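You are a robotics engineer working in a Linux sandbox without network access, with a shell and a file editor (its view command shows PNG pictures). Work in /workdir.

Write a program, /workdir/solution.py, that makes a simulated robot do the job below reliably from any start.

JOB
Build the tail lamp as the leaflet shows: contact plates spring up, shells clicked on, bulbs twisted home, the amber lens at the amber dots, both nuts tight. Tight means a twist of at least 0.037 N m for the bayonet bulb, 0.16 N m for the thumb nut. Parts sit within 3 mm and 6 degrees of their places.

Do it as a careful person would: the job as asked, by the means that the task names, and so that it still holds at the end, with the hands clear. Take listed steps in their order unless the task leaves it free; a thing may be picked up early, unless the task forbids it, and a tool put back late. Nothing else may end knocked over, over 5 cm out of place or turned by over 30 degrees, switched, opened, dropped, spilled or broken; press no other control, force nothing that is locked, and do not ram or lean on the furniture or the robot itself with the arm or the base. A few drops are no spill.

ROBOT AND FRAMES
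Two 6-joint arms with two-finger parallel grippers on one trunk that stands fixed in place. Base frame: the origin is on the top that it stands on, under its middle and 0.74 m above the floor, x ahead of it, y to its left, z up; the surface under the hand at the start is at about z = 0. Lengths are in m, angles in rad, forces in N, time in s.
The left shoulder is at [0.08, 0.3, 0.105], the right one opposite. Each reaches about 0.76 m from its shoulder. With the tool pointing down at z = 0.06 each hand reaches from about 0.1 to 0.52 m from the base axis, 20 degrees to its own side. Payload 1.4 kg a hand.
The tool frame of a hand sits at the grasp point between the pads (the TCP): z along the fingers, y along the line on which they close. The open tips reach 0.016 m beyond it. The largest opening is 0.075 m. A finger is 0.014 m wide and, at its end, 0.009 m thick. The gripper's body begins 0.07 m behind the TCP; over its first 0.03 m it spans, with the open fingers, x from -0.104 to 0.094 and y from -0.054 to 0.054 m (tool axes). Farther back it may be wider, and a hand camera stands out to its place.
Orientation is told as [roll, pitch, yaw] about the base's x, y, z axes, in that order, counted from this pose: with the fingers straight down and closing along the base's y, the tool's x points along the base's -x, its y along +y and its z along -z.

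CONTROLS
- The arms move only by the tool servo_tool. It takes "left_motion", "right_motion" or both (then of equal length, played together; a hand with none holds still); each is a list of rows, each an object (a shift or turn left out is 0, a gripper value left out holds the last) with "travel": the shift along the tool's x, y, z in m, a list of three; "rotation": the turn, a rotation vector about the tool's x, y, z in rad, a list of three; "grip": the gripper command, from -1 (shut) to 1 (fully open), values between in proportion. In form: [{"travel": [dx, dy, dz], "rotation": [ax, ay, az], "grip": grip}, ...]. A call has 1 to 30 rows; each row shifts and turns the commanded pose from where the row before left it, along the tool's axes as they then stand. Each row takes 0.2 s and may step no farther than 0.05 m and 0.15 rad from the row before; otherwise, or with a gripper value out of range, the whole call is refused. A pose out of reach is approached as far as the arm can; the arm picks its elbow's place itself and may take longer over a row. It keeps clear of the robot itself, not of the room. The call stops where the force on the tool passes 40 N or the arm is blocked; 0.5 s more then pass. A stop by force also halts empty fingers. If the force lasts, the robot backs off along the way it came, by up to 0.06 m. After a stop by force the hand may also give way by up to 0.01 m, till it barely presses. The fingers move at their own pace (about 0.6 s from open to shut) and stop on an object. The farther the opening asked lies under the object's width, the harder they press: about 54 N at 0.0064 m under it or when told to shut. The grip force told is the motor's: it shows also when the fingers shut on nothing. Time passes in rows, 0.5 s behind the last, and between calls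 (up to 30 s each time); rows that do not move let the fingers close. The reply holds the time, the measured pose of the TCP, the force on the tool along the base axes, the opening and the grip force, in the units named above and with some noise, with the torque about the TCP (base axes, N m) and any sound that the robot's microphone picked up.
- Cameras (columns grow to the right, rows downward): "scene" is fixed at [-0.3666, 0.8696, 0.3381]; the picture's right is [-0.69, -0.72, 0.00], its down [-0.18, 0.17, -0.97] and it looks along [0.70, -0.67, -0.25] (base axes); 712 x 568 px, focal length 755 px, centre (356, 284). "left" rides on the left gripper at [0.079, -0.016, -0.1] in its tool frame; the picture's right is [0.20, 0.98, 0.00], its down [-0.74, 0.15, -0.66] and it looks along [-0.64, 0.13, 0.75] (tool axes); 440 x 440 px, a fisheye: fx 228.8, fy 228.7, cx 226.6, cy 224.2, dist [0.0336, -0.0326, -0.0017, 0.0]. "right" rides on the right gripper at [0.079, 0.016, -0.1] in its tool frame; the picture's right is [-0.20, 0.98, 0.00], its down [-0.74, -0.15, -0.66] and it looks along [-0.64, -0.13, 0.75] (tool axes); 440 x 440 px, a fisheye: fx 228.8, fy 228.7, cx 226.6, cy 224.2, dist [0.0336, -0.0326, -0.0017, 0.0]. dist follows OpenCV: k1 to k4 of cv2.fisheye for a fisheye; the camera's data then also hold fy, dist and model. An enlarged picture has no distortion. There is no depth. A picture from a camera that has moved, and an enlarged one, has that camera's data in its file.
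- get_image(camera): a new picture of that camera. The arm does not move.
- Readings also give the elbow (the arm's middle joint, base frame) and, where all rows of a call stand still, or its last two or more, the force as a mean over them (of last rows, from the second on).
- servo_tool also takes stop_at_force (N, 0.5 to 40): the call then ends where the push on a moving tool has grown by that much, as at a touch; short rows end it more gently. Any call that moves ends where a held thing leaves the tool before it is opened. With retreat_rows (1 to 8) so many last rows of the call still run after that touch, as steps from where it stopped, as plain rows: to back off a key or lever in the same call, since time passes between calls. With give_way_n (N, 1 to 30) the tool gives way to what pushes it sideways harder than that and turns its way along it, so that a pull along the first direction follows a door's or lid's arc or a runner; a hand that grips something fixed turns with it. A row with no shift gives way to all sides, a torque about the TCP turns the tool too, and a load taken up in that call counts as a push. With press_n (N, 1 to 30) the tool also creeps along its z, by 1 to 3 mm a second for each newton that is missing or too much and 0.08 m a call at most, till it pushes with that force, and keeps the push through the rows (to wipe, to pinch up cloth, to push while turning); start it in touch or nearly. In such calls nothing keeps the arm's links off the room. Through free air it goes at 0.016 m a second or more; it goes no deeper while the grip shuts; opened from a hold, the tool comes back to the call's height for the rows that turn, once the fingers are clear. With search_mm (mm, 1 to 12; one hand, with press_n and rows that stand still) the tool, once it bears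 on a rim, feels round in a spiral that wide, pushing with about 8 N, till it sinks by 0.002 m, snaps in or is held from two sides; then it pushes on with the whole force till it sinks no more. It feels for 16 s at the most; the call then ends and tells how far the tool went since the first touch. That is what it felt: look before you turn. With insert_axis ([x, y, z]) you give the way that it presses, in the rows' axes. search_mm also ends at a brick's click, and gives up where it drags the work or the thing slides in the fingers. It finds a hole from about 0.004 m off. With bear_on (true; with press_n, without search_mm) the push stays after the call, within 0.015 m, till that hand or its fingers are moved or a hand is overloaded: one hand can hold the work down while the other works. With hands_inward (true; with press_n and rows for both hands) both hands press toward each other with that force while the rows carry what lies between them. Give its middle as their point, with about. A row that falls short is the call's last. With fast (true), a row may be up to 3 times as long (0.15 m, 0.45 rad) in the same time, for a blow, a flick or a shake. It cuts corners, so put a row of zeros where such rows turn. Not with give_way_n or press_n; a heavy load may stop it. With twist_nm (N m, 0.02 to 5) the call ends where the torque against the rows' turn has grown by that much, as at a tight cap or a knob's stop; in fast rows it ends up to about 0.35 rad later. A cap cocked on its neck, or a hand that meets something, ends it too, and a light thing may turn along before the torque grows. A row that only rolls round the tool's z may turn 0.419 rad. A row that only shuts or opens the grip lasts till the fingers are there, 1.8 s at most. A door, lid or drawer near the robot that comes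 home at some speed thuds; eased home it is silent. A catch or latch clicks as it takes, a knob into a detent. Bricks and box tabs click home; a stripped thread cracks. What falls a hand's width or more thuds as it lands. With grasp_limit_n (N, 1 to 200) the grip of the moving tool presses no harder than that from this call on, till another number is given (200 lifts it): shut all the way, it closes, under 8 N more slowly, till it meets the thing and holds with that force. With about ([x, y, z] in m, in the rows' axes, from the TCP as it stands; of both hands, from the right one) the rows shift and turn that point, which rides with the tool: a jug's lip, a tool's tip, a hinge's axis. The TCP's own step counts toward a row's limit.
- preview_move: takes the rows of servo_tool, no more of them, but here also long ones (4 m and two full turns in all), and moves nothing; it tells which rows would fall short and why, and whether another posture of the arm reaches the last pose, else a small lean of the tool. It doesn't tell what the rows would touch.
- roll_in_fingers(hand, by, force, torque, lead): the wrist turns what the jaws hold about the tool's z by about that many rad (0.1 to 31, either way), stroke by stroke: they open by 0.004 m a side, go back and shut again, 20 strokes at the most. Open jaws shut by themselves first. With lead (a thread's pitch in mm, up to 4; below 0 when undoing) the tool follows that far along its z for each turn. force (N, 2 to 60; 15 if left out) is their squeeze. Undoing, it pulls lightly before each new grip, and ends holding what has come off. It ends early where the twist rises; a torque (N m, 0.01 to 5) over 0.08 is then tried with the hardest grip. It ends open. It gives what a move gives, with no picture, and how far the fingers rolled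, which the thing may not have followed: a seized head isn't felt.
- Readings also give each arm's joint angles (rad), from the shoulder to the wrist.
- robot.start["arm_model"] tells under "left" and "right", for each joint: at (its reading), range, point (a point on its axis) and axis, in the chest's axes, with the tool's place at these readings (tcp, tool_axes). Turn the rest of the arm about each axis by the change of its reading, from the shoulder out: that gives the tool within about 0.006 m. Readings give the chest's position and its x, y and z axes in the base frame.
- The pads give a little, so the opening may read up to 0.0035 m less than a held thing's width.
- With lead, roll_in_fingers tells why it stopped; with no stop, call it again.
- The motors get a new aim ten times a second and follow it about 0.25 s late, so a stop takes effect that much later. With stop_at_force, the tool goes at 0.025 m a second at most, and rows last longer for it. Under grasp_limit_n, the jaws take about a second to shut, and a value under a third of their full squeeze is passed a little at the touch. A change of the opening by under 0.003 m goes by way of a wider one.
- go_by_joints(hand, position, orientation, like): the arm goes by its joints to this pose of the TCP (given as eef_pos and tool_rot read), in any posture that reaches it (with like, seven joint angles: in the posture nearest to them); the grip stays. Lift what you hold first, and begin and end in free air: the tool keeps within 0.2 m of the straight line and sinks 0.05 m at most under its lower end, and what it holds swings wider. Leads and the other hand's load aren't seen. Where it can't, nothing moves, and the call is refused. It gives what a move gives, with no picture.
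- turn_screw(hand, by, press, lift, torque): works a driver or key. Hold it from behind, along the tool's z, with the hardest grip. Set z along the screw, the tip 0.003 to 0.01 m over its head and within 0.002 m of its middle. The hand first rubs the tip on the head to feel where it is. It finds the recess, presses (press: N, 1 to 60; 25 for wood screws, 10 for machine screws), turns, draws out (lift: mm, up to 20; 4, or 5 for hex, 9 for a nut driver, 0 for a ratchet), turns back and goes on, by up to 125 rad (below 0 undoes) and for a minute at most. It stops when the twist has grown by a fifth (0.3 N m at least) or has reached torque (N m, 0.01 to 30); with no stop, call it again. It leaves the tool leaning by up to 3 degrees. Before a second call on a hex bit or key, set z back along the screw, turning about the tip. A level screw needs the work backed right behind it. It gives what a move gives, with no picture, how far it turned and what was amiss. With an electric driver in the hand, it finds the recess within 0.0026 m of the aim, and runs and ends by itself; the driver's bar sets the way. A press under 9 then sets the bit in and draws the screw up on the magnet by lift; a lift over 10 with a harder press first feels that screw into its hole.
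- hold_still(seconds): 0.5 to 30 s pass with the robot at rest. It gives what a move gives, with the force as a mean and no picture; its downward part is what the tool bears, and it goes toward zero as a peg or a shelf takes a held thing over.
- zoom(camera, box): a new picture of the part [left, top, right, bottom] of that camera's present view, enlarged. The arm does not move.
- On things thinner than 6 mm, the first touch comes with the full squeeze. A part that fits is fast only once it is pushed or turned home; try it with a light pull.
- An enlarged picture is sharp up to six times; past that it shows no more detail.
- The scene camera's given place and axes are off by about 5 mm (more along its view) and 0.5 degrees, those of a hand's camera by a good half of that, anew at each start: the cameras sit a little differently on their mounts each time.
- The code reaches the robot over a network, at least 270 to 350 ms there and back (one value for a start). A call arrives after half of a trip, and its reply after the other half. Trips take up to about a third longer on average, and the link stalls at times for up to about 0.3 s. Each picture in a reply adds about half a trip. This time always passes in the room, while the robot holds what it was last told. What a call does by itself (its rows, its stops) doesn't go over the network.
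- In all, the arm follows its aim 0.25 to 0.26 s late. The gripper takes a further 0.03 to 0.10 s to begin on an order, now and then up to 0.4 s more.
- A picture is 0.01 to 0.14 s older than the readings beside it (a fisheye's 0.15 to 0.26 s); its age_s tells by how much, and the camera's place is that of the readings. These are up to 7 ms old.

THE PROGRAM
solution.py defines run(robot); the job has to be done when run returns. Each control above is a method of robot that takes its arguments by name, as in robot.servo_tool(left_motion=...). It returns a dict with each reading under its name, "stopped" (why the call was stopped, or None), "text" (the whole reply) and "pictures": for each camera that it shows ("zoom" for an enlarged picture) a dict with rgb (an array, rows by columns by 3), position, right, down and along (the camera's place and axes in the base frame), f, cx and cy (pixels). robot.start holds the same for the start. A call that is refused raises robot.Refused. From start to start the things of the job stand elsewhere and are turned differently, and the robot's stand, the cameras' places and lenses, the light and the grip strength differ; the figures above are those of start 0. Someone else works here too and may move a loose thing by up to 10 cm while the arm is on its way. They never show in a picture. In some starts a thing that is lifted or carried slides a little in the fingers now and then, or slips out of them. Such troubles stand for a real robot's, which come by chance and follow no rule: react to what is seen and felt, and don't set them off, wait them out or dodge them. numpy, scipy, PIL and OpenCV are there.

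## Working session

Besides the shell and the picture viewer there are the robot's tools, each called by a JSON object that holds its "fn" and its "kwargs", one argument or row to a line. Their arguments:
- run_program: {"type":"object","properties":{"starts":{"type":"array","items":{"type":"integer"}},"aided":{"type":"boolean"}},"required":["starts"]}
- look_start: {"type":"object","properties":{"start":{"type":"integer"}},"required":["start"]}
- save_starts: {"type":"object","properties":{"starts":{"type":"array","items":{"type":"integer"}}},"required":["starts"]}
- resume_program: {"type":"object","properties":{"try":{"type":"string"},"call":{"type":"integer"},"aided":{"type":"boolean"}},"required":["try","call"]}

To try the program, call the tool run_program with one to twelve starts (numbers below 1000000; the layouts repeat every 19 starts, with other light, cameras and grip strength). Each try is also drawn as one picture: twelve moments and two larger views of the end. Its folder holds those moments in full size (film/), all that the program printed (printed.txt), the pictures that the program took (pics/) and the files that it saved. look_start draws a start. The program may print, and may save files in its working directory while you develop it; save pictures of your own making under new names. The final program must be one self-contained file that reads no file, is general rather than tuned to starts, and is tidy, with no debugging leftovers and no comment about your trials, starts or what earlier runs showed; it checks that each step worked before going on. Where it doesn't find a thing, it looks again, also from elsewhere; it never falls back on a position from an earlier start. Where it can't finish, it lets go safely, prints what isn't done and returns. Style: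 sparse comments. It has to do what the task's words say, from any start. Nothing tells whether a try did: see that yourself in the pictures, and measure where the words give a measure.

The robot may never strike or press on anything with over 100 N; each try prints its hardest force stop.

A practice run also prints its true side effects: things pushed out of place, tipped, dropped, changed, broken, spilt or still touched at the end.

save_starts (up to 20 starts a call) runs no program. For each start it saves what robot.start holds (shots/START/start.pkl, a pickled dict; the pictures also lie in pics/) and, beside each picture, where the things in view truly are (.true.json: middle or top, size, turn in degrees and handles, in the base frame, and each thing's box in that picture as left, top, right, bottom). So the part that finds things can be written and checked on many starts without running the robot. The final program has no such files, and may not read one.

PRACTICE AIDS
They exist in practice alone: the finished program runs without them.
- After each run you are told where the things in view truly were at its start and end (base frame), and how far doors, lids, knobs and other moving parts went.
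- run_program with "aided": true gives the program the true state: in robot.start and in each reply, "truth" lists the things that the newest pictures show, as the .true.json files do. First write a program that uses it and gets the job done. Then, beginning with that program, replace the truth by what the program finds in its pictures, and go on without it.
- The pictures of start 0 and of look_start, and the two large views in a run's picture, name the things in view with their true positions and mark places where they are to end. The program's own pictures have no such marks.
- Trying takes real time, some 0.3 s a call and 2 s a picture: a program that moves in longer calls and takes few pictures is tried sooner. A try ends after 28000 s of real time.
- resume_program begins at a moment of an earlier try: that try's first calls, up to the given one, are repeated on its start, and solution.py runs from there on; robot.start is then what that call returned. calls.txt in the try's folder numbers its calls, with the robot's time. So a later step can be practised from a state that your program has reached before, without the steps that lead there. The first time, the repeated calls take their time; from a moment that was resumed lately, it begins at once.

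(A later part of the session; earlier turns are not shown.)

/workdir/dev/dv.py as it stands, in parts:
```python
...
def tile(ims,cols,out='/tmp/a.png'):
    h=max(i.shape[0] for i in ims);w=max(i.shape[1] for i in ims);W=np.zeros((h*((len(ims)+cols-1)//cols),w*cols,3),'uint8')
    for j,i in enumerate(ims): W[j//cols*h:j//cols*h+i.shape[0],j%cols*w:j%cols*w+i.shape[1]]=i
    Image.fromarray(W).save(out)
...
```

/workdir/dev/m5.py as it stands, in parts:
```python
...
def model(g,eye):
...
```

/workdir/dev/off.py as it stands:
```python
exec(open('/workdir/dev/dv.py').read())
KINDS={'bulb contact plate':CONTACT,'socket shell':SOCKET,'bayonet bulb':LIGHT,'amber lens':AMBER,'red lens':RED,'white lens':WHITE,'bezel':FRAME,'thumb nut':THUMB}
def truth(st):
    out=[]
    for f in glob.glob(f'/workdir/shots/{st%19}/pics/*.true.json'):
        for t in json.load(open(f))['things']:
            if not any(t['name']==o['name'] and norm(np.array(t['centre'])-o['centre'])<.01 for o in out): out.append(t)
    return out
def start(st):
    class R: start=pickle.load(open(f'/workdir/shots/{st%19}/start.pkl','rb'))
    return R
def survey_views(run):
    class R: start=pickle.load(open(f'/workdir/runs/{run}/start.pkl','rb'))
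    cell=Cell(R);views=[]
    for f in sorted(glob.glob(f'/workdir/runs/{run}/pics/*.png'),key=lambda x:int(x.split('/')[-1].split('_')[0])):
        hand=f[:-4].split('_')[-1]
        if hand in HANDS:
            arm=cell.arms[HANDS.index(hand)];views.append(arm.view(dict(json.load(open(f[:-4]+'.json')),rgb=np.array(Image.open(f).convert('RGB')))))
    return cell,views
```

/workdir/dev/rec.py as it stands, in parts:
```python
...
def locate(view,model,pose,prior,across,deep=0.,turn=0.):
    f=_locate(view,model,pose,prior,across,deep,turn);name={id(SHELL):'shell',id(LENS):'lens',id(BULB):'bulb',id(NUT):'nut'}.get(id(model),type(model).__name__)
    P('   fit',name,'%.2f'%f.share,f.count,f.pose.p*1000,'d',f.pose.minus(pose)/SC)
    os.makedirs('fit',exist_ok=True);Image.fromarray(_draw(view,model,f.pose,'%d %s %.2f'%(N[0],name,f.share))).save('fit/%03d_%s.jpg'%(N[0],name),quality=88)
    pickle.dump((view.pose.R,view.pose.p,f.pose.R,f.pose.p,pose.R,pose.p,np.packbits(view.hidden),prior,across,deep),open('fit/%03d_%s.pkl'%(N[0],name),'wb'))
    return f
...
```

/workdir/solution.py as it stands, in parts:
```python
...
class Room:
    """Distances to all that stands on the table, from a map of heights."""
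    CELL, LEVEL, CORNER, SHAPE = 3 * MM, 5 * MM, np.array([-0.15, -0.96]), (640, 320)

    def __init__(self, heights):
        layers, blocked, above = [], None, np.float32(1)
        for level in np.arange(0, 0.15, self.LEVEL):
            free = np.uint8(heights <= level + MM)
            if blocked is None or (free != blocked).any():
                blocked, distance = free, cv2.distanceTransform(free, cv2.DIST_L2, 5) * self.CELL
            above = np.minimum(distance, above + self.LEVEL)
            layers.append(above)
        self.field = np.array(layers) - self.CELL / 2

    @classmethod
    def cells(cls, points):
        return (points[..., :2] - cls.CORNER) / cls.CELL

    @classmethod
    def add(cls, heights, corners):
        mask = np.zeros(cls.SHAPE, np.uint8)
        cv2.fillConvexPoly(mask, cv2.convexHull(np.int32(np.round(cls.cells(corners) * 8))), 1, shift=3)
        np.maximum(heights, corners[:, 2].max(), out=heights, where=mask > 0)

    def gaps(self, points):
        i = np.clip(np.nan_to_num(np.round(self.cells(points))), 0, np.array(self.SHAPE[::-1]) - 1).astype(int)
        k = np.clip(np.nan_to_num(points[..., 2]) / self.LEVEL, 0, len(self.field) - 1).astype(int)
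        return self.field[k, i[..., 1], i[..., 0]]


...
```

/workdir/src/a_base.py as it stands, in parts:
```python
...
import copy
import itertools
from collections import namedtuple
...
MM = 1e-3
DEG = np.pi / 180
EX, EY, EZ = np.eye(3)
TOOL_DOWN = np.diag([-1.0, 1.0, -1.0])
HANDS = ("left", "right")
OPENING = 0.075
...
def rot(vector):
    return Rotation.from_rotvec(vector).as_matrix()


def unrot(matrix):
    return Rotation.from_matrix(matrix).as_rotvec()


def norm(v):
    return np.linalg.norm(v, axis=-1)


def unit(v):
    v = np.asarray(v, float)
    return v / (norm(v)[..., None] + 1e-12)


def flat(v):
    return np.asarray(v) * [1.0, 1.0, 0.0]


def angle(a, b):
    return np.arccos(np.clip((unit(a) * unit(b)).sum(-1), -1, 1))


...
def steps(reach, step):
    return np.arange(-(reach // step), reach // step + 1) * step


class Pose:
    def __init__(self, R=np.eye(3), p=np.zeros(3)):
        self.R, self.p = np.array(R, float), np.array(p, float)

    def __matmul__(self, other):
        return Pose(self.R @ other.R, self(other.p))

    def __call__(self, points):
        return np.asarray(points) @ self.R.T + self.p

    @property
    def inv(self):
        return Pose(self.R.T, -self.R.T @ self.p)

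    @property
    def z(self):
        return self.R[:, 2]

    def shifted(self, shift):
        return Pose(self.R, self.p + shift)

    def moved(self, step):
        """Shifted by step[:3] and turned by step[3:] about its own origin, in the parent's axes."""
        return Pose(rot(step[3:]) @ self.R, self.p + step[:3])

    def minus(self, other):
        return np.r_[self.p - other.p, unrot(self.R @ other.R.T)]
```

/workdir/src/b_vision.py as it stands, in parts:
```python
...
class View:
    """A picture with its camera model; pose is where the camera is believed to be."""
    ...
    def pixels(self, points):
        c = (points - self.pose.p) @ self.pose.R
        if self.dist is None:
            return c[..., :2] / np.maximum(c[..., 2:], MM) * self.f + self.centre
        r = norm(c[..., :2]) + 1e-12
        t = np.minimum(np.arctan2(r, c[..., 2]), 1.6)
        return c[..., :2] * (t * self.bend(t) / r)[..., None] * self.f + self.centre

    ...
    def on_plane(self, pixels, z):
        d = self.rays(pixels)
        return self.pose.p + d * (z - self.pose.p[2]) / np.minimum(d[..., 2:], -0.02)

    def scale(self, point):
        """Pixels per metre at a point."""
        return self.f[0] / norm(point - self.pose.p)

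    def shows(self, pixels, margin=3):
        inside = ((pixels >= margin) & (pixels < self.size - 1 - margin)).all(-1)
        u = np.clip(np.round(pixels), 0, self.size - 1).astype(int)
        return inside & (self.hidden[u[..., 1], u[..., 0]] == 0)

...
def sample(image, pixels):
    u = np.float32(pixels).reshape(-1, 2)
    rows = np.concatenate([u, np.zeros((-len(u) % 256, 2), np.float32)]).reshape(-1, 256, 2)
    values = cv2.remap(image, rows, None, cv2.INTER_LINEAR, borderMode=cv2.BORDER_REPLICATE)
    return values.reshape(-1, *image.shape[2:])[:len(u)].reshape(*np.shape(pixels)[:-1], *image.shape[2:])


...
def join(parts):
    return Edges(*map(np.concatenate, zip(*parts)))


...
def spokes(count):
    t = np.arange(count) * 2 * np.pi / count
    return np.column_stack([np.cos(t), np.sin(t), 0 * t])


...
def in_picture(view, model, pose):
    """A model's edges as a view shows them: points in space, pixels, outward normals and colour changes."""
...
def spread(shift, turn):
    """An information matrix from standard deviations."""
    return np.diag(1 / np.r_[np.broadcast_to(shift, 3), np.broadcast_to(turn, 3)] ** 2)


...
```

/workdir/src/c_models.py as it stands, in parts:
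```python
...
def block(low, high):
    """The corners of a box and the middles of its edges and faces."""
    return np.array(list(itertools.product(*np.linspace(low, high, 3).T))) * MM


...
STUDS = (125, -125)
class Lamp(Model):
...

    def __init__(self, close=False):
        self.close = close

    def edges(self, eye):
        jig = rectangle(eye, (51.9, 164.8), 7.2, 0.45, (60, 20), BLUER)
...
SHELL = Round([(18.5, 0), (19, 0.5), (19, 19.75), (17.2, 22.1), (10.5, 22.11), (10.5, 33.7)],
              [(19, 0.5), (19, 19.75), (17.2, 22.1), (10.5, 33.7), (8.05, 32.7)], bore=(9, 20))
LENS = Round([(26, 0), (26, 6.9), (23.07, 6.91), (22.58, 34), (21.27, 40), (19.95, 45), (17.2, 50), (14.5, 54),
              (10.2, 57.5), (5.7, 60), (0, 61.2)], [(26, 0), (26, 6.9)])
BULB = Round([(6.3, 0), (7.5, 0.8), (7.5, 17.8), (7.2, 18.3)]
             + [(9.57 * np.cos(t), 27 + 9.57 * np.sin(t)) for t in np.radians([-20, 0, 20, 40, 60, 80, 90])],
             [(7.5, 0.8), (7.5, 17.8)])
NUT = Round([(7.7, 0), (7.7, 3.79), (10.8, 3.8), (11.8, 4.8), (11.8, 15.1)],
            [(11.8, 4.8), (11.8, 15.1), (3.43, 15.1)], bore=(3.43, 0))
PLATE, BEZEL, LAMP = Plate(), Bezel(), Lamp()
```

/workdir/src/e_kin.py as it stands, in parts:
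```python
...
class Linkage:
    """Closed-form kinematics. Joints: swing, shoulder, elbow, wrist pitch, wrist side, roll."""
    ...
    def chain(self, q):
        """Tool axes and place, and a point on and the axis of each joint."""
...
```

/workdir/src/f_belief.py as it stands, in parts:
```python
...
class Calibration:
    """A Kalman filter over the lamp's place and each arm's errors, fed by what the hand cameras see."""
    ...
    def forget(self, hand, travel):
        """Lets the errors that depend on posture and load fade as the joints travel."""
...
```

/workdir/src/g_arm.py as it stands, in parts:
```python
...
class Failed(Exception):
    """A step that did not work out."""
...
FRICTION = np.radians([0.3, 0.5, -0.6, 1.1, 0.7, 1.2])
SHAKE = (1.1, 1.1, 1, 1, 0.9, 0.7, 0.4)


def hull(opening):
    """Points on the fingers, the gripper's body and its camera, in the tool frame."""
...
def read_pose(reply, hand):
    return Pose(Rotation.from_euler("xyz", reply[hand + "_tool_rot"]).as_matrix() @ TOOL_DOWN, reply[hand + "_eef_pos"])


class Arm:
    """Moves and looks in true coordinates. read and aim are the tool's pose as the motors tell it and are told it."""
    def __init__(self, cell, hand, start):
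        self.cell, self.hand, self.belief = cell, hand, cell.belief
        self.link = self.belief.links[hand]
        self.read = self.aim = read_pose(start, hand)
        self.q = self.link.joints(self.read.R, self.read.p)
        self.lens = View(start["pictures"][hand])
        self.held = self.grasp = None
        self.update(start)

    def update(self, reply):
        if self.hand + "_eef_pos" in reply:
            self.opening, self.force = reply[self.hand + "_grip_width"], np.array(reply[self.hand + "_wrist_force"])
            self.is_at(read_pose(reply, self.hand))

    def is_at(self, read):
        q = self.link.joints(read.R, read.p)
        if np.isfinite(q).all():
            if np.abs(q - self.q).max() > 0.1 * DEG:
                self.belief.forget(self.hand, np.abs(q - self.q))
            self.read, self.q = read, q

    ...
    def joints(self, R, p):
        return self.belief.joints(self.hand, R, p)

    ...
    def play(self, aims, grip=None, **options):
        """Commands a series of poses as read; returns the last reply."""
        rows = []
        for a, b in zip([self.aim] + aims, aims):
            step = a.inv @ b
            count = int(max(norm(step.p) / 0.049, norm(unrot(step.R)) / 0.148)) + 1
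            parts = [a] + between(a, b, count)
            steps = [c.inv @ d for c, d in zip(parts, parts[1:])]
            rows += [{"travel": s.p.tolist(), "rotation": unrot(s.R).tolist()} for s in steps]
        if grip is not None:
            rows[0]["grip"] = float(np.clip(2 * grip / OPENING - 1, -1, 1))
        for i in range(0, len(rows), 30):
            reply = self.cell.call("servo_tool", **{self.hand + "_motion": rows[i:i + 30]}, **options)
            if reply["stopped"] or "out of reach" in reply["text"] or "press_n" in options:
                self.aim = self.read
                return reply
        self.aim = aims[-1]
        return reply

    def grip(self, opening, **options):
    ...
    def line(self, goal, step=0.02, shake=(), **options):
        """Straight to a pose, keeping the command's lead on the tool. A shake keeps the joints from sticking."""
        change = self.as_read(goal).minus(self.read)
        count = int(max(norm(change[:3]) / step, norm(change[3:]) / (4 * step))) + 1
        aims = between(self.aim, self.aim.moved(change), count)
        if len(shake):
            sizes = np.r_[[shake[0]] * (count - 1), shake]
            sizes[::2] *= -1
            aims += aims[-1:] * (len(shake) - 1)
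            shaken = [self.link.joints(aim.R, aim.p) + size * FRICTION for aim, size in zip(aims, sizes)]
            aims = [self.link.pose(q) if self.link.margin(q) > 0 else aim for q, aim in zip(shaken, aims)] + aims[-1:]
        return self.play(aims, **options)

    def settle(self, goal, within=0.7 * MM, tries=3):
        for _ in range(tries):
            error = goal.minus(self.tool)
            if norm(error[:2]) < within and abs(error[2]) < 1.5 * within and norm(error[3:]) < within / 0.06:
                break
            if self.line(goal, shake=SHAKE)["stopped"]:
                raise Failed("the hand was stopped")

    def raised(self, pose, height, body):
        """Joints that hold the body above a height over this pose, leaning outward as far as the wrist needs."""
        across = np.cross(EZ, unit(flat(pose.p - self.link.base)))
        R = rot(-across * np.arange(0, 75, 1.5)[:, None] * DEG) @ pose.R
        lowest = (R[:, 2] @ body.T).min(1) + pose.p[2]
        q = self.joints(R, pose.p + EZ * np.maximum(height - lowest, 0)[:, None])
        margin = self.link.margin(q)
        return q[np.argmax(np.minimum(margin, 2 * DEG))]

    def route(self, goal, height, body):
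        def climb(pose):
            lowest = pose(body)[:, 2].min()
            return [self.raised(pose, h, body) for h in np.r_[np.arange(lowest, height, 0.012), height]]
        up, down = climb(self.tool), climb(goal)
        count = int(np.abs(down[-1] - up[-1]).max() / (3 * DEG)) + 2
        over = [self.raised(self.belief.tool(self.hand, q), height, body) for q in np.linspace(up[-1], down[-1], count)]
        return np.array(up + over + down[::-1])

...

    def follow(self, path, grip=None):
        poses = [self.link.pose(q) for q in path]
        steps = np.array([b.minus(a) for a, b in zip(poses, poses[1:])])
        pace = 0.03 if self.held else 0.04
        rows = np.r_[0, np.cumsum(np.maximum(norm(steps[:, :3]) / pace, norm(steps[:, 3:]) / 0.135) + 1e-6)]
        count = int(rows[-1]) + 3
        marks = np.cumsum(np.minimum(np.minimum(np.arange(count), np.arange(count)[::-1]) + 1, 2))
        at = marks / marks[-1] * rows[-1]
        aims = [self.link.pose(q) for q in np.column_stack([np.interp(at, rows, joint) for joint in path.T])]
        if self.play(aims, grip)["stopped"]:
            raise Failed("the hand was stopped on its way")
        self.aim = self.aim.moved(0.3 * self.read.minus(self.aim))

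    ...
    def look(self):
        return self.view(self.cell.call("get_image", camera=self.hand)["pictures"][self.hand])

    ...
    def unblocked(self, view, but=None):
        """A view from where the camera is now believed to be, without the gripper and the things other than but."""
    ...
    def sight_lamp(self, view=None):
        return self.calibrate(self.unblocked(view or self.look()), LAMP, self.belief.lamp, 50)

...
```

```bash
cd /workdir && mkdir -p old && cp -r src old/src_v1 && python3 - <<'EOF'
s=open('src/a_base.py').read()
s=s.replace('''class Pose:
    def __init__(self, R=np.eye(3), p=np.zeros(3)):
        self.R, self.p = np.array(R, float), np.array(p, float)

    def __matmul__(self, other):
        return Pose(self.R @ other.R, self(other.p))
''','''class Pose:
    """Axes and a place; arrays of poses can be composed and indexed."""

    def __init__(self, R=np.eye(3), p=np.zeros(3)):
        self.R, self.p = np.array(R, float), np.array(p, float)

    def __matmul__(self, other):
        return Pose(self.R @ other.R, (self.R @ other.p[..., None])[..., 0] + self.p)

    def __getitem__(self, index):
        return Pose(self.R[index], self.p[index])
''')
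s=s.replace("        return self.R[:, 2]\n","        return self.R[..., 2]\n")
s=s.rstrip()+'''


def stack(poses):
    return Pose([pose.R for pose in poses], [pose.p for pose in poses])


def turns(count):
    return stack([Pose(rot(EZ * 2 * np.pi * i / count)) for i in range(count)])


'''
open('src/a_base.py','w').write(s)
s=open('src/c_models.py').read()
s=s.replace('''    def __init__(self, close=False):
        self.close = close

''','')
open('src/c_models.py','w').write(s)
EOF
cat > src/d_kinds.py <<'EOF'
# ---------------------------------------------------------------- the kinds of part and how each is held

# pose: the tool in the part's frame; spins: how many turns about the part's axis give the same grasp.
Grasp = namedtuple("Grasp", "pose width spins cost")


def grasp(contact, lean, depth, width, spins=24, turn=0, cost=0.0):
    """Closes along the part's y turned by turn, leaning about that line, the contact depth beyond the TCP."""
    R = rot(EZ * turn * DEG) @ rot(-EY * lean * DEG) @ TOOL_DOWN
    pose = Pose(R, (np.array(contact) - R[:, 2] * depth) * MM)
    return Grasp(pose, width * MM, spins, cost + min(abs(lean) / 30, 1.3) ** 2)


def side_grasps(high, low, depth, width, turns=(0, 180)):
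    """Grasps all round a toppled part: at height high from its top's side, at low from its foot's."""
    leans = [*range(35, 61, 3), *range(65, 116, 10), *range(120, 146, 3), 160, 180]
    return [grasp((0, 0, high if a < 90 else low), k * a, depth, width, 1, turn)
            for a in leans for k in (-1, 1) for turn in turns]


LEANS = (0, 10, -10, 20, -20, 30, -30, 37, -37, 43)

# shade: its colour; squeeze: N; rest: height of its seat; entry: height at which its foot meets the seat's rim;
# twist: how it is turned home; lying: its tilt when it lies on its side.
Kind = namedtuple("Kind", "name model shade grasps side_grasps squeeze rest entry twist lying")
# turn: the most it may take; step: turn between readings; torque: the rise that counts as tight; pitch: m a turn.
Twist = namedtuple("Twist", "squeeze turn step torque pitch")

CONTACT = Kind("contact plate", PLATE, "dark",
               [grasp((-3, 0, 12.5 + abs(a) / 14), a, 9, 0.7, 1, t) for a in LEANS for t in (90, 270)],
               side_grasps(1.8, 1.8, 11.5, 26.5, (0, 90, 180, 270)), 200, 20 * MM, 22.5 * MM, None, None)
SOCKET = Kind("socket shell", SHELL, "slate", [grasp((0, 0, 15 + abs(a) / 15), a, 9, 38) for a in LEANS],
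              side_grasps(15, 8, 9, 38), 200, 16 * MM, 34.5 * MM, None, 90)
LIGHT = Kind("bulb", BULB, "brass", [grasp((0, 0, 27), a, 7, 19) for a in LEANS], side_grasps(27, 27, 11.5, 19),
             20, 36 * MM, 50 * MM, Twist(16, 360 * DEG, 15 * DEG, 0.06, 6 * MM), 85.5)
AMBER, RED, WHITE = (Kind(name + " lens", LENS, name, [grasp((0, 0, 25), a, 4, 45.5) for a in LEANS],
                          side_grasps(25, 25, 6, 45.5), 25, 16 * MM, 72 * MM, None, 97) for name in ("amber", "red", "white"))
FRAME = Kind("bezel", BEZEL, "grey",
             [grasp((0, y, 2.5), a, 10 - abs(a) / 15, 58, 2, 90, (y / 50) ** 2) for a in LEANS for y in (0, 33, -33, 66, -66)],
             [], 200, 23 * MM, 78 * MM, None, None)
THUMB = Kind("thumb nut", NUT, "brass", [grasp((0, 0, 10.5 + abs(a) / 15), a, 10, 23.6) for a in LEANS],
             side_grasps(12, 7, 11.5, 23.6), 200, 28 * MM, 37 * MM, Twist(35, 4000 * DEG, 30 * DEG, 0.2, 1 * MM), 90)
KINDS = (CONTACT, SOCKET, LIGHT, AMBER, RED, WHITE, FRAME, THUMB)


def resting(model, R):
    """The model turned by R, on the table with its middle over the origin."""
    return Pose(R, -flat(R @ model.middle) - EZ * (np.vstack(model.solids()) @ R[2]).min())


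class Thing:
    """A part on the table or in the lamp. It is sure once it has been recognised from close by."""

    def __init__(self, kind, pose, votes=0.0):
        self.kind, self.model, self.pose, self.votes = kind, kind.model, pose, votes
        self.seat, self.sure, self.tried = None, False, []

    @property
    def middle(self):
        return self.pose(self.model.middle)

    @property
    def points(self):
        return self.pose(np.vstack(self.model.solids()))

    @property
    def upright(self):
        return angle(self.pose.z, EZ) < 45 * DEG


EOF
cat > src/h_plan.py <<'EOF'
# ---------------------------------------------------------------- planning

class Room:
    """Distances to all that stands on the table, from a map of heights."""
    CELL, LEVEL, CORNER, SHAPE = 3 * MM, 5 * MM, np.array([-0.15, -0.96]), (640, 320)

    def __init__(self, heights):
        layers, blocked, above = [], None, np.float32(1)
        for level in np.arange(0, 0.15, self.LEVEL):
            free = np.uint8(heights <= level + MM)
            if blocked is None or (free != blocked).any():
                blocked, distance = free, cv2.distanceTransform(free, cv2.DIST_L2, 5) * self.CELL
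            above = np.minimum(distance, above + self.LEVEL)
            layers.append(above)
        self.field = np.array(layers) - self.CELL / 2
        self.near = cv2.dilate(heights, np.ones((29, 29)))

    @classmethod
    def cells(cls, points):
        return (points[..., :2] - cls.CORNER) / cls.CELL

    @classmethod
    def index(cls, points):
        i = np.clip(np.nan_to_num(np.round(cls.cells(points))), 0, np.array(cls.SHAPE[::-1]) - 1).astype(int)
        return i[..., 1], i[..., 0]

    @classmethod
    def under(cls, corners):
        mask = np.zeros(cls.SHAPE, np.uint8)
        return cv2.fillConvexPoly(mask, cv2.convexHull(np.int32(np.round(cls.cells(corners) * 8))), 1, shift=3) > 0

    @classmethod
    def add(cls, heights, corners):
        np.maximum(heights, corners[:, 2].max(), out=heights, where=cls.under(corners))

    def gaps(self, points):
        level = np.clip(np.nan_to_num(points[..., 2]) / self.LEVEL, 0, len(self.field) - 1).astype(int)
        return self.field[(level, *self.index(points))]

    def wrist_gaps(self, link, q):
        """How far the wrist's motors are above what stands near them."""
        _, _, points, axes = link.chain(q)
        motors = np.stack([points[..., 3, :], points[..., 4, :], points[..., 4, :] + 0.06 * axes[..., 4, :]], -2)
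        return (motors[..., 2] - 0.045 - self.near[self.index(motors)]).min(-1)


def strain(arm, room, tools, opening, lift):
    """The costs of tool poses that are reached from lift above: infinite where out of reach or in something's way."""
    cost = np.full(tools.p.shape[:-1], np.inf)
    corners = hull(opening)
    tips = corners[:, 2] > 0
    floor = tools.R[..., 2, :] @ corners.T + tools.p[..., 2:] - 5 * MM * ~tips
    left = (floor.min(-1) > 0) & (tools.z[..., 2] < -0.4)
    low, high = (arm.joints(tools.R[left], tools.p[left] + EZ * up) for up in (0, lift))
    margin = np.minimum(arm.link.margin(low), arm.link.margin(high))
    reached = margin > 2 * DEG
    left[left], q, margin = reached, low[reached], margin[reached]
    points = corners @ tools.R[left].transpose(0, 2, 1) + tools.p[left][:, None]
    gap = np.minimum(room.gaps(points) - 2 * MM * ~tips, np.where(tips, 1, floor[left] + 3 * MM)).min(1)
    cost[left] = (3 * np.exp(-margin / (4 * DEG)) + 4 * np.exp(-gap / (4 * MM)) + 0.05 * q[:, 5] ** 2
                  + np.where((gap > 1 * MM) & (room.wrist_gaps(arm.link, q) > 0), 0, np.inf))
    return cost


def opened(grasp, slack=10 * MM):
    return min(grasp.width + slack, OPENING)


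def best_pick(arm, room, thing, grasp):
    """The cheapest way to take a thing with one of a grasp's spins: cost, tool pose in its frame, and opening."""
    spins = turns(grasp.spins if thing.upright else min(grasp.spins, 2)) @ grasp.pose
    tools = thing.pose @ spins
    doubts = sum(3 * np.exp(((tools.R * R).sum((1, 2)) - 3) / 0.15) for hand, R in thing.tried if hand == arm.hand)
    options = []
    for slack, extra in ((22 * MM, 0), (11 * MM, 0.7)):
        costs = strain(arm, room, tools, opened(grasp, slack), 0.02) + extra + doubts
        options.append((costs.min(), spins[np.argmin(costs)], opened(grasp, slack)))
    return min(options, key=lambda option: option[0])


def longest_stroke(arm, room, seat, grasp):
    """For turning a part clockwise on its seat: the cost, the part's pose to begin at and the angle."""
    goals = seat @ turns(48)[::-1]
    tools = goals @ grasp.pose
    costs = strain(arm, room, tools, opened(grasp, 8 * MM), 0.02)
    order = np.argsort(np.nan_to_num(arm.joints(tools.R, tools.p)[:, 5], nan=9))
    runs = []
    for start in order[costs[order] < 5]:
        fine = np.roll(costs < 5, -start)
        runs.append((np.argmin(fine), start))
    count, start = max(runs, default=(0, 0))
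    stroke = (count - 1) * 2 * np.pi / 48
    return (costs[start] / 3 + (2 / stroke) ** 2 if stroke > 0.5 else np.inf), goals[start], stroke


def best_end(arm, room, kind, seat, grasp):
    """The cheapest way to hold a part on its seat: the cost and the part's pose."""
    if kind.twist:
        return longest_stroke(arm, room, seat, grasp)[:2] if grasp is kind.grasps[0] else (np.inf, seat)
    if not any(grasp is other for other in kind.grasps):
        return np.inf, seat
    goals = seat @ turns(2 if kind is FRAME else 24)
    costs = strain(arm, room, goals @ grasp.pose, opened(grasp), kind.entry - kind.rest + 6 * MM)
    return costs.min(), goals[np.argmin(costs)]


def ways_to_lie(thing):
    """Poses to let a thing go in, each with the number of the pose it comes to rest in and a cost."""
    ways = [(np.eye(3), 0, 0.0)]
    if not thing.upright:
        heading = unit(flat(thing.pose.R[:, 1 if abs(thing.pose.R[2, 1]) < 0.7 else 0]))
        ways.append((np.array([heading, np.cross(EZ, heading), EZ]) @ thing.pose.R, 1, 0.0))
        if thing.kind is CONTACT:
            ways += [(rot(axis * k * a * DEG), 0, (a / 45) ** 4) for axis in (EX, EY) for k in (-1, 1) for a in (20, 45, 54, 62)]
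        elif thing.pose.z[2] < -0.7:
            ways.append((rot(EY * thing.kind.lying * DEG), 2, 0.0))
    Rs, ends, costs = zip(*ways)
    return stack([resting(thing.model, R) for R in Rs]), np.array(ends), np.array(costs)


# hold: the tool's pose in the part's frame; goal: the part's pose when it is let go, on its seat if final.
Move = namedtuple("Move", "cost arm grasp hold opening goal final")


def plan(arms, room, thing, seat, spots):
    """The first move of the cheapest way to the seat; on the way the part may be put down at some of the spots."""
    kind = thing.kind
    options = [(arm, grasp) for arm in arms for grasp in kind.grasps + ([] if thing.upright else kind.side_grasps)]
    picks = [best_pick(arm, room, thing, grasp) for arm, grasp in options]
    ends = [best_end(arm, room, kind, seat, grasp) for arm, grasp in options]
    own = np.array([grasp.cost for _, grasp in options])
    to_take, to_end = np.array([pick[0] for pick in picks]) + own, np.array([end[0] for end in ends])
    best = np.argmin(to_take + to_end)
    moves = [Move(to_take[best] + to_end[best], *options[best], *picks[best][1:], ends[best][1], True)]
    if moves[0].cost < 5 or len(spots) == 0:
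        return moves[0]

    ways, lands, extra = ways_to_lie(thing)
    places = stack([Pose(p=spot) for spot in spots])[:, None] @ turns(18) @ ways[:, None, None]
    handling = np.array([strain(arm, room, places @ grasp.pose, opened(grasp), 0.02) for arm, grasp in options])
    detour = 4 + 3 * (norm(spots - thing.middle) + norm(spots - seat.p) - norm(thing.middle - seat.p))
    to_go = to_end
    for _ in range(3):
        onward = (handling + (own + to_go)[:, None, None, None]).min(0)
        if kind.lying:
            level = np.abs(ways.z[:, 2]) > 0.9
            onward[level] = onward[level].min(-1, keepdims=True)
        total = (handling + onward[lands] + extra[:, None, None] + detour[:, None]).reshape(len(options), -1)
        to_go = np.minimum(to_end, total.min(1))
    best = np.argmin(to_take + total.min(1))
    goal = places[np.unravel_index(np.argmin(total[best]), places.p.shape[:-1])]
    moves.append(Move(to_take[best] + total[best].min(), *options[best], *picks[best][1:], goal, False))
    return min(moves, key=lambda move: move.cost)


EOF
cat > src/i_cell.py <<'EOF'
# ---------------------------------------------------------------- the robot and its table

GROUND = np.dstack([Room.CORNER + np.dstack(np.meshgrid(*map(np.arange, Room.SHAPE[::-1]))) * Room.CELL, np.zeros(Room.SHAPE)])


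class Cell:
    def __init__(self, robot):
        start = robot.start
        links = {hand: Linkage(start["arm_model"][hand], np.array(start["chest position"])) for hand in HANDS}
        mounts = {hand: read_pose(start, hand).inv @ View(start["pictures"][hand]).told for hand in HANDS}
        self.robot, self.belief, self.things, self.sounds = robot, Calibration(links, mounts), [], []
        self.arms = [Arm(self, hand, start) for hand in HANDS]
        self.fixtures, self.bare = np.zeros(Room.SHAPE, np.float32), np.zeros(Room.SHAPE, bool)
        self.robot_parts = [spokes(16) * 0.065 + EZ * 0.04, spokes(16) * 0.04 + EZ]
        self.robot_parts += [link.base + spokes(16) * 0.055 + EZ * 0.16 for link in links.values()]

    def call(self, name, **arguments):
        reply = getattr(self.robot, name)(**arguments)
        self.sounds += re.findall(r"\b(snap|pop|crack)\b", " ".join(re.findall(r"heard: (.*)", reply["text"])))
        for arm in self.arms:
            arm.update(reply)
        return reply

    def span(self):
        """The range of y that the arms keep to: their own places and the work round the jig."""
        return min(self.belief.lamp().p[1] - 0.62, -0.45), max(self.belief.lamp().p[1] + 0.65, 0.45)

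    def room(self, without=None):
        heights, lamp = self.fixtures.copy(), self.belief.lamp()
        if without is not None:
            heights[Room.under(without.middle + spokes(12) * min(without.model.radius + 6 * MM, 0.04)) & (heights < 0.02)] = 0
        low, high = self.span()
        heights[(GROUND[..., 1] < low) | (GROUND[..., 1] > high + 0.1)] = 1
        solids = [lamp(block((-52, -165, 0), (52, 165, 16)))] + [lamp(block((-3, y - 3, 0), (3, y + 3, 37))) for y in STUDS]
        for thing in self.things:
            if thing is not without:
                solids += [thing.pose(solid) for solid in thing.model.solids()]
        for corners in solids + self.robot_parts:
            Room.add(heights, corners)
        return Room(heights)

    def seat(self, kind, y):
        return self.belief.lamp() @ Pose(p=[0, y * MM, kind.rest])

    def spots(self, room, thing):
        """Free places on the table where a part can be put down, spread out from it to the lamp and beyond."""
        if thing.kind is FRAME:
            return np.zeros((0, 3))
        free = np.minimum(cv2.distanceTransform(np.uint8(self.bare), cv2.DIST_L2, 5) * Room.CELL, room.field[0])
        reach = np.min([norm(GROUND - arm.link.base) for arm in self.arms], 0)
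        worth = np.minimum(free - thing.model.radius, 0.045) * (reach > 0.19) * (reach < 0.5) * (GROUND[..., 0] > 0.12)
        worth -= 0.03 * np.minimum(norm(GROUND - thing.middle), norm(GROUND - self.belief.lamp().p)) * (worth > 0)
        spots = []
        while worth.max() > 0.012 and len(spots) < (40 if thing.upright else 14):
            spots.append(GROUND.reshape(-1, 3)[worth.argmax()])
            worth[norm(GROUND - spots[-1]) < (0.04 if thing.upright else 0.08)] = 0
        return np.array(spots).reshape(-1, 3)

    def viewpoint(self, target, distance, used=()):
        """An arm and a pose with a clear view of a point, from another side than the camera places used."""
        room, choices = self.room(), []
        for arm in self.arms:
            out = unit(flat(target - arm.link.base))
            tools, costs = [], []
            for turn, lean, ahead in itertools.product(range(-105, 106, 35), range(-20, 61, 10), (0.0, 0.4)):
                R = rot(EZ * np.arctan2(out[1], out[0])) @ rot(-EY * lean * DEG) @ rot(EZ * turn * DEG) @ TOOL_DOWN
                tool = Pose(R, target - R @ unit([0.2 - ahead, 0, 1]) * distance)
                sight = target - tool(self.belief.mounts[arm.hand].p)
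                repeat = sum(4 * np.exp(-(angle(sight, target - place) / 0.5) ** 2) for place in used)
                tools.append(tool)
                costs.append(((angle(sight, -EZ) - 0.55) / 0.3) ** 2 + (turn / 90) ** 2 + ahead + repeat
                             + 100 * max(0.08 - tool.p[2], 0) + 3 * norm(flat(target - arm.link.base)) + 0.3 * arm.parked)
            costs = costs + strain(arm, room, stack(tools), OPENING, 0)
            choices.append((costs.min(), arm, tools[np.argmin(costs)]))
        cost, arm, tool = min(choices, key=lambda choice: choice[0])
        if np.isinf(cost):
            raise Failed("a place cannot be looked at")
        return arm, tool

    def park(self, arm):
        """Folds an arm up, swung as far from the other one as there is room."""
        side, (low, high) = np.sign(arm.link.base[1]), self.span()
        room = min(arm.link.base[1] - low if side < 0 else high - arm.link.base[1], 0.4)
        swing = np.arcsin(np.clip((room - 0.1) / 0.3, 0, 0.95))
        arm.travel(self.belief.tool(arm.hand, np.r_[side * swing, np.radians([-10, 99, 90, 0, 0])]), OPENING)
        arm.parked = True

    def engage(self, arm):
        """Makes way for an arm."""
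        for other in self.arms:
            if other is not arm and not other.parked:
                self.park(other)
        arm.parked = False


EOF
sed -i 's/^import itertools/import itertools\nimport re/' src/a_base.py
python3 - <<'EOF'
s=open('/workdir/src/g_arm.py').read()
s=s.replace("        self.held = self.grasp = None\n","        self.held = self.grasp = self.table = None\n        self.parked = False\n")
s=s.replace('''            if reply["stopped"] or "out of reach" in reply["text"] or "press_n" in options:
                self.aim = self.read
                return reply
''','''            if reply["stopped"] or "out of reach" in reply["text"]:
                self.aim = self.read
                raise Failed(f"the {self.hand} hand did not get where it was sent")
''')
s=s.replace('''        """Commands a series of poses as read; returns the last reply."""''','''        """Commands a series of poses as read."""''')
s=s.replace('''        self.aim = aims[-1]
        return reply
''','''        self.aim = aims[-1]
''')
s=s.replace("        return self.play(aims, **options)\n","        self.play(aims, **options)\n")
a=s.index('    def settle(');b=s.index('    def raised(')
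s=s[:a]+'''    def settle(self, goal, within=0.7 * MM, tries=3):
        for gain in (1.0, 0.7, 0.6, 0.6)[:tries]:
            error = goal.minus(self.tool)
            if norm(error[:2]) < within and abs(error[2]) < 1.5 * within and norm(error[3:]) < within / 0.06:
                break
            self.line(self.tool.moved(gain * error), shake=SHAKE)

    def press(self, force, rows=8):
        """Creeps straight down till the hand bears on something with a force."""
        before = self.read
        self.play([self.aim] * rows, press_n=force, insert_axis=(-self.tool.R[2]).tolist())
        self.aim = self.aim.shifted(self.read.p - before.p)
        self.aim.p[2] = self.read.p[2] - self.force[2] / STIFFNESS

    def relax(self):
        """Takes the push off what the hand touches."""
        self.play([self.aim.shifted(self.force / STIFFNESS * [0.5, 0.5, 1])] * 2)

'''+s[b:]
s=s.replace("SHAKE = (1.1, 1.1, 1, 1, 0.9, 0.7, 0.4)\n","SHAKE = (1.1, 1.1, 1, 1, 0.9, 0.7, 0.4)\nSTIFFNESS = 2300.0\n")
s=s.replace('''            self.is_at(read_pose(reply, self.hand))

''','''            self.torque = np.array(reply[self.hand + "_ft_torque"])
            self.is_at(read_pose(reply, self.hand))

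''')
a=s.index('    def route(');b=s.index('    def follow(')
s=s[:a]+'''    def route(self, goal, height, body, drawn_in):
        def climb(pose):
            lowest = pose(body)[:, 2].min()
            return [self.raised(pose, h, body) for h in np.r_[np.arange(lowest, height, 0.012), height]]
        up, down = climb(self.tool), climb(goal)
        over = np.linspace(up[-1], down[-1], int(np.nan_to_num(np.abs(down[-1] - up[-1]).max()) / (3 * DEG)) + 6)
        share = np.minimum(2 * np.sin(np.linspace(0, np.pi, len(over))), 1)[:, None] * drawn_in
        over[:, 1:4] += share * (np.radians([10, 90, 75]) - over[:, 1:4])
        return np.array(up + [self.raised(self.belief.tool(self.hand, q), height, body) for q in over] + down[::-1])

    def travel(self, goal, grip=None):
        """Up, over and down to a pose, on the lowest way that clears everything."""
        body, room = self.body(), self.cell.room(self.held)
        routes = []
        for height, drawn_in in itertools.product((0.075, 0.1, 0.13, 0.17), (0, 0.8)):
            path = self.route(goal, height, body, drawn_in)
            if np.isfinite(path).all():
                gaps = room.gaps(np.array([self.belief.tool(self.hand, q)(body) for q in path])).min(1)
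                gaps = np.minimum(gaps, room.wrist_gaps(self.link, path))
                routes.append((min(gaps.min() - min(gaps[0], gaps[-1], 0.015), -2 * MM), -height, -drawn_in, path))
                if routes[-1][0] >= -2 * MM:
                    break
        if not routes:
            raise Failed("no way to a pose")
        self.follow(max(routes, key=lambda r: r[:3])[3], grip)

'''+s[b:]
s=s.replace('''        if self.play(aims, grip)["stopped"]:
            raise Failed("the hand was stopped on its way")
''','''        self.play(aims, grip)
''')
open('/workdir/src/g_arm.py','w').write(s)
EOF
cat > src/j_survey.py <<'EOF'
# ---------------------------------------------------------------- surveying the table

TINT = np.array([[1 / 3, 1 / 3, 1 / 3], [-1, 0, 1], [-0.5, 1, -0.5]])
COARSE = GROUND[::2, ::2]

# The least and greatest width (mm) of a blob of each shade, and the height of its middle.
BLOBS = dict(amber=(35, 80, 30), red=(35, 80, 30), white=(35, 80, 30), slate=(22, 52, 20), brass=(7, 32, 9), dark=(13, 36, 5))
Blob = namedtuple("Blob", "shade place width")

# Swing and posture (degrees) of the left arm from which its camera looks down on the table.
NEAR, MID, FAR = (-10, 99, 96, 0, 0), (-8, 82, 96, 15, 100), (12, 68, 96, -14, -105)
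INNER = [(0, *MID), (-30, *MID), (-60, *MID), (-45, *FAR), (-15, *FAR), (-55, *NEAR), (-5, *NEAR)]
OUTER = [(15, *FAR), (45, *FAR), (75, *FAR), (85, *MID), (55, *MID), (25, *MID), (45, *NEAR)]


def disc(size):
    return cv2.getStructuringElement(cv2.MORPH_ELLIPSE, (int(size) | 1,) * 2)


def table_colour(views):
    ground = COARSE[::2, ::2].reshape(-1, 3)
    ground = ground[(np.abs(ground[:, 0] - 0.3) < 0.2) & (np.abs(ground[:, 1]) < 0.45)]
    colours = []
    for view in views:
        u = view.pixels(ground)
        colours.append(sample(view.log, u[view.shows(u) & (norm(ground - view.pose.p) < 0.45)]))
    return np.median(np.vstack(colours) @ TINT.T, 0)


def shades(view, table):
    """Masks of the colours that tell things apart, by lightness, blueness and greenness beyond the table's."""
    tints = np.float32(view.log @ TINT.T - table)
    light, blue, green = cv2.split(tints)
    _, soft_blue, soft_green = cv2.split(cv2.GaussianBlur(tints, (0, 0), 1.2))
    amber = (blue < -1.1) & (green > 0)
    return dict(amber=amber, red=green < -0.3, brass=(green > 0.09) & (blue < -0.22) & ~amber,
                white=(soft_blue > 0.12) & (soft_blue < 0.29) & (light > -0.25),
                slate=(blue > 0.27) & (blue < 0.6) & (green < 0) & (light > -1),
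                dark=(light < -0.75) & (blue > -0.35), jig=blue > 0.6,
                grey=(soft_blue > 0.07) & (soft_blue < 0.3) & (light > -0.9) & (light < 0.1),
                wood=(soft_blue < -0.2) & (np.abs(soft_green) < 0.09),
                table=(soft_blue > -0.15) & (soft_blue < 0.09) & (np.abs(soft_green) < 0.05) & (light > -0.75))


def blobs(view, masks):
    found = []
    for shade, (least, most, z) in BLOBS.items():
        mask = cv2.morphologyEx(np.uint8(masks[shade] & (view.hidden == 0)), cv2.MORPH_CLOSE, disc(5 if shade == "dark" else 3))
        _, _, boxes, centres = cv2.connectedComponentsWithStats(cv2.morphologyEx(mask, cv2.MORPH_OPEN, disc(3)))
        for (x, y, w, h, area), centre in zip(boxes[1:], centres[1:]):
            place = view.on_plane(centre, z * MM)
            size = 1 / view.scale(place) / MM
            width = 2 * np.sqrt(area / np.pi) * size
            if least < width < most and max(w, h) * size < 1.4 * most and norm(place - view.pose.p) < 0.5:
                found.append(Blob(shade, place, width))
    return found


def from_above(view, images, z):
    """Images of a view laid on the coarse ground grid at a height; zero where the view does not show it."""
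    u = view.pixels(COARSE + EZ * z)
    shown = view.shows(u) & (norm(COARSE - view.pose.p) < 0.55)
    return np.array([sample(np.float32(image), u) * shown for image in images])


def best_rectangle(evidence, half):
    """Where a rectangle holds most evidence and its surroundings least: a score and its pose."""
    along = steps(np.hypot(*half) + 0.015, 2 * Room.CELL)
    grid, tries = np.dstack(np.meshgrid(along, along)), []
    for yaw in np.arange(-90, 90, 4) * DEG:
        outside = (np.abs(grid @ rot(EZ * yaw)[:2, :2]) - half).max(-1)
        kernel = np.float32(np.where(outside < 0, 1, -1.0 * (outside < 0.015)))
        score = cv2.filter2D(np.float32(evidence), -1, kernel, borderType=cv2.BORDER_CONSTANT) / (outside < 0).sum()
        tries.append((score.max(), Pose(rot(EZ * yaw), COARSE.reshape(-1, 3)[score.argmax()])))
    return max(tries, key=lambda t: t[0])


def visit(cell, arm, stations):
    """Pictures from those stations that lie within the span of the work."""
    side, views = np.sign(arm.link.base[1]), []
    low, high = cell.span()
    for station in stations:
        q = np.radians(station) * [side, 1, 1, 1, side, side]
        _, tip, points, axes = arm.link.chain(q)
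        ends = np.array([tip, points[4] + 0.06 * axes[4]])[:, 1]
        if station in INNER or (ends.min() - 0.06 > low and ends.max() < high):
            if not views and arm.tool.p[2] < 0.11:
                arm.travel(cell.belief.tool(arm.hand, q), OPENING)
            else:
                arm.follow(np.linspace(arm.q, q, 30), OPENING)
            views.append((arm, arm.look()))
    return views


def find_lamp(cell, views):
    """Finds the blue jig, calibrates both arms on it and tells its ends apart by the amber dots."""
    belief = cell.belief
    maps = []
    for arm, view in views:
        masks = shades(view, arm.table)
        maps.append(from_above(arm.unblocked(view), [np.where(masks["jig"], 1, np.where(masks["dark"], 0.3, -1))], 8 * MM)[0])
    bluest = np.argsort([-(evidence > 0.5).sum() for evidence in maps])[:4]
    _, pose, first = max(((*best_rectangle(maps[i], (0.052, 0.165)), views[i][1]) for i in bluest), key=lambda t: t[0])
    belief.x[:3] = *pose.p[:2], unrot(pose.R)[2]

    def worth(arm, view):
        return len(in_picture(arm.unblocked(view), LAMP, belief.lamp())[0]) / norm(view.pose.p - belief.lamp().p)
    sighted = []
    for arm, view in sorted(views, key=lambda pair: -worth(*pair) - 1e4 * (pair[1] is first)):
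        belief.forget(arm.hand, np.ones(6))
        if worth(arm, view) > 300 and arm.sight_lamp(view):
            sighted.append((arm, view))
    for hand in HANDS:
        belief.forget(hand, np.ones(6))
    if len(sighted) < 2:
        raise Failed("the lamp's back is not to be seen")
    dots = np.array([[(x, k * 108, 16) for x in (-18, 18)] for k in (1, -1)]) * MM
    warmth = []
    for arm, view in sighted:
        view = arm.unblocked(view)
        u = view.pixels(belief.lamp()(dots))
        warmth.append(np.where(view.shows(u), sample(view.log, u) @ TINT[1], np.nan))
    belief.x[2] += np.pi * np.argmin(np.nanmedian(np.array(warmth).transpose(1, 0, 2).reshape(2, -1), 1))


def map_ground(cell, table, wood, seen):
    """Boards are low; anything wide is taken to rise from its front, as the leaflet does."""
    def fine(mask):
        return cv2.resize(np.uint8(mask), Room.SHAPE[::-1], interpolation=cv2.INTER_NEAREST) > 0
    cell.bare = fine(table > 0.35 * seen)
    wide = cv2.morphologyEx(np.uint8(~cell.bare), cv2.MORPH_OPEN, disc(0.085 / Room.CELL)) > 0
    wide &= ~Room.under(cell.belief.lamp()(block((-75, -190, 0), (75, 190, 0))))
    wide &= np.min([norm(GROUND - corners.mean(0) * [1, 1, 0]) for corners in cell.robot_parts], 0) > 0.15
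    wide = (cv2.dilate(np.uint8(wide), disc(5)) > 0) & (GROUND[..., 0] > 0.1)
    cell.fixtures = np.float32(np.where(wide, 0.09 + 1.7 * Room.CELL * np.cumsum(wide, 1), 0.01 * fine(wood > 0.5 * seen)))


def likely_kind(shade, width):
    return THUMB if shade == "brass" and width > 19.5 else next(kind for kind in KINDS if kind.shade == shade)


def plausible(cell, shade, place):
    """Whether a blob may be a loose part rather than a bit of the robot, the lamp or the surroundings."""
    x, y, _ = np.abs(cell.belief.lamp().inv(place))
    low, high = cell.span()
    on_lamp = x < 0.036 and y < 0.146 and (shade == "dark" or min(abs(y - 0.108), y, abs(y - 0.066)) < 0.012 and x < 0.024)
    on_robot = norm(flat(place)) < 0.07 or min(norm(flat(place - arm.link.base)) for arm in cell.arms) < 0.065
    return not (on_lamp or on_robot) and place[0] > 0.02 and low < place[1] < high and cell.fixtures[Room.index(place)] < 0.1


def note_blobs(cell, found, seen):
    """Adds a thing for each cluster of blobs that no bigger thing accounts for."""
    clusters = []
    for blob in found:
        near = [c for c in clusters if c[0].shade == blob.shade and norm(np.median([b.place for b in c], 0) - blob.place) < 0.024]
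        (near[0] if near else clusters.append([]) or clusters[-1]).append(blob)
    for cluster in sorted(clusters, key=lambda c: (list(BLOBS).index(c[0].shade), -len(c))):
        shade, place = cluster[0].shade, flat(np.median([blob.place for blob in cluster], 0))
        row, column = Room.index(place)
        votes = len(cluster) / (seen[row // 2, column // 2] + 1)
        covered = any(np.min(norm(flat(thing.points - place))) < 0.012 or norm(flat(thing.middle - place)) < 0.03
                      if thing.kind is not FRAME else (np.abs(thing.pose.inv(place))[:2] < (0.045, 0.15)).all()
                      for thing in cell.things)
        if votes > 0.2 and not covered and plausible(cell, shade, place):
            cell.things.append(Thing(likely_kind(shade, np.median([blob.width for blob in cluster])), Pose(p=place), votes))


def note_bezel(cell, views, evidence):
    low, high = cell.span()
    evidence = evidence * (cell.fixtures[::2, ::2] < 0.05) * (COARSE[..., 0] > 0.1) * (COARSE[..., 1] > low) * (COARSE[..., 1] < high)
    for _ in range(3):
        _, pose = best_rectangle(evidence, (0.029, 0.138))
        evidence[Room.under(pose(block((-40, -150, 0), (40, 150, 0))))[::2, ::2]] = 0
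        pose = pose.shifted(EZ * 0.014)
        shown = sorted(views, key=lambda view: -len(in_picture(view, BEZEL, pose)[0]) / norm(view.pose.p - pose.p))
        for view in shown[:3]:
            fit = locate(view, BEZEL, pose, spread([0.02, 0.02, 0.008], [2 * DEG, 2 * DEG, 6 * DEG]), 0.035, 0.01, 6 * DEG)
            if fit.share > 0.55 and fit.count > 100:
                cell.things.append(Thing(FRAME, fit.pose, 1.0))
                return


def survey(cell, first=False):
    """Looks over the whole table with both hands, maps it and notes every loose thing anew."""
    views = []
    for stations in (INNER, OUTER):
        for arm in cell.arms:
            if not first:
                cell.engage(arm)
            views += visit(cell, arm, stations)
        if first and stations is INNER:
            for arm in cell.arms:
                arm.table = table_colour([arm.unblocked(view) for owner, view in views if owner is arm])
            find_lamp(cell, views)
    cell.things = [thing for thing in cell.things if thing.seat is not None]
    sums, found, clear = 0, [], []
    for arm, view in views:
        masks = shades(view, arm.table)
        clear.append(arm.unblocked(view))
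        found += blobs(clear[-1], masks)
        sums += np.vstack([from_above(clear[-1], [masks["table"], masks["wood"], masks["grey"] | True], 0),
                           from_above(clear[-1], [masks["grey"] - 0.5 * masks["table"]], 0.017)])
    table, wood, seen, grey = sums
    if first:
        map_ground(cell, table, wood, seen)
    if not any(thing.kind is FRAME for thing in cell.things):
        note_bezel(cell, clear, grey / np.maximum(seen, 2))
    note_blobs(cell, found, seen)


EOF
sed -i "s/^KINDS=/NAMED=/" dev/off.py; sed -i "s/KINDS/NAMED/g" dev/rec.py
cat > dev/m26.py <<'EOF'
exec(open('/workdir/dev/off.py').read())
import time
ims=[]
for st in range(19,29):
    t0=time.time();cell,views=survey_views(f'019_start{st}');todo={h:[v for v in views if v.hand==h][1:] for h in HANDS}
    def visit(cell,arm,stations):
        V=todo[arm.hand];k=[0,1,2,3,4,11,12] if stations is INNER else [5,6,7,8,9,10,13];return [(arm,V[i]) for i in k if i<len(V)]
    survey(cell,True);tr=[t for t in truth(st) if t['name'] in NAMED];fp=[];hit={}
    for th in cell.things:
        m=[k for k,t in enumerate(tr) if NAMED[t['name']].shade==th.kind.shade and norm(flat(th.middle-t['centre']))<.035 and k not in hit]
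        if m: hit[m[0]]=th
        else: fp.append((th.kind.name,round(float(th.votes),2),np.int32(th.middle[:2]/MM).tolist()))
    print(st,'%.0fs'%(time.time()-t0),np.int32(cell.belief.x[:3]/[MM,MM,DEG]),'miss',[t['name'] for k,t in enumerate(tr) if k not in hit],'wrong',[tr[k]['name'] for k,h in hit.items() if h.kind is not NAMED[tr[k]['name']]],'minvote %.2f'%min(h.votes for h in hit.values()),'maxerr',int(max(norm(flat(h.middle-tr[k]['centre'])) for k,h in hit.items())/MM),'FP',fp)
    pickle.dump((cell.fixtures,cell.bare,cell.belief.x,cell.belief.P),open(f'/tmp/map{st}.pkl','wb'))
    r=cell.room();ims.append(np.uint8(255*np.dstack([r.field[20]<0,cell.bare*.4,r.field[0]<0]))[::-2,::2])
tile(ims,10)
EOF
python3 dev/m26.py
```

```text
19 12s [362 113   2] miss [] wrong [] minvote 0.64 maxerr 25 FP [('contact plate', 0.25, [631, -499])]
20 11s [354 157   1] miss [] wrong [] minvote 0.50 maxerr 27 FP [('contact plate', 0.25, [456, -259])]
21 12s [ 369 -301    0] miss [] wrong [] minvote 0.56 maxerr 12 FP [('contact plate', 0.25, [636, 186]), ('contact plate', 0.25, [594, 186])]
22 13s [262 146  -1] miss [] wrong [] minvote 0.56 maxerr 6 FP [('socket shell', 0.33, [234, 317])]
23 12s [323 244  -1] miss [] wrong [] minvote 0.44 maxerr 22 FP [('contact plate', 0.25, [561, -390]), ('contact plate', 0.5, [703, -48]), ('contact plate', 0.33, [689, -442])]
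24 12s [361 104   0] miss [] wrong [] minvote 0.60 maxerr 14 FP [('socket shell', 0.22, [353, -29]), ('bulb', 0.33, [655, 172]), ('contact plate', 0.25, [600, 165])]
25 12s [314 203   0] miss [] wrong [] minvote 0.57 maxerr 11 FP [('white lens', 0.22, [529, 25]), ('white lens', 0.25, [558, -322]), ('contact plate', 0.29, [214, -149])]
26 13s [ 324 -244    0] miss [] wrong [] minvote 0.64 maxerr 18 FP [('bulb', 0.25, [593, -203]), ('contact plate', 0.22, [218, -591])]
27 12s [366  -4   0] miss [] wrong [] minvote 0.60 maxerr 9 FP []
28 12s [ 365 -108   -1] miss [] wrong [] minvote 0.62 maxerr 15 FP [('bulb', 0.9, [199, -294]), ('contact plate', 0.33, [657, 376]), ('contact plate', 0.33, [656, -553])]
```

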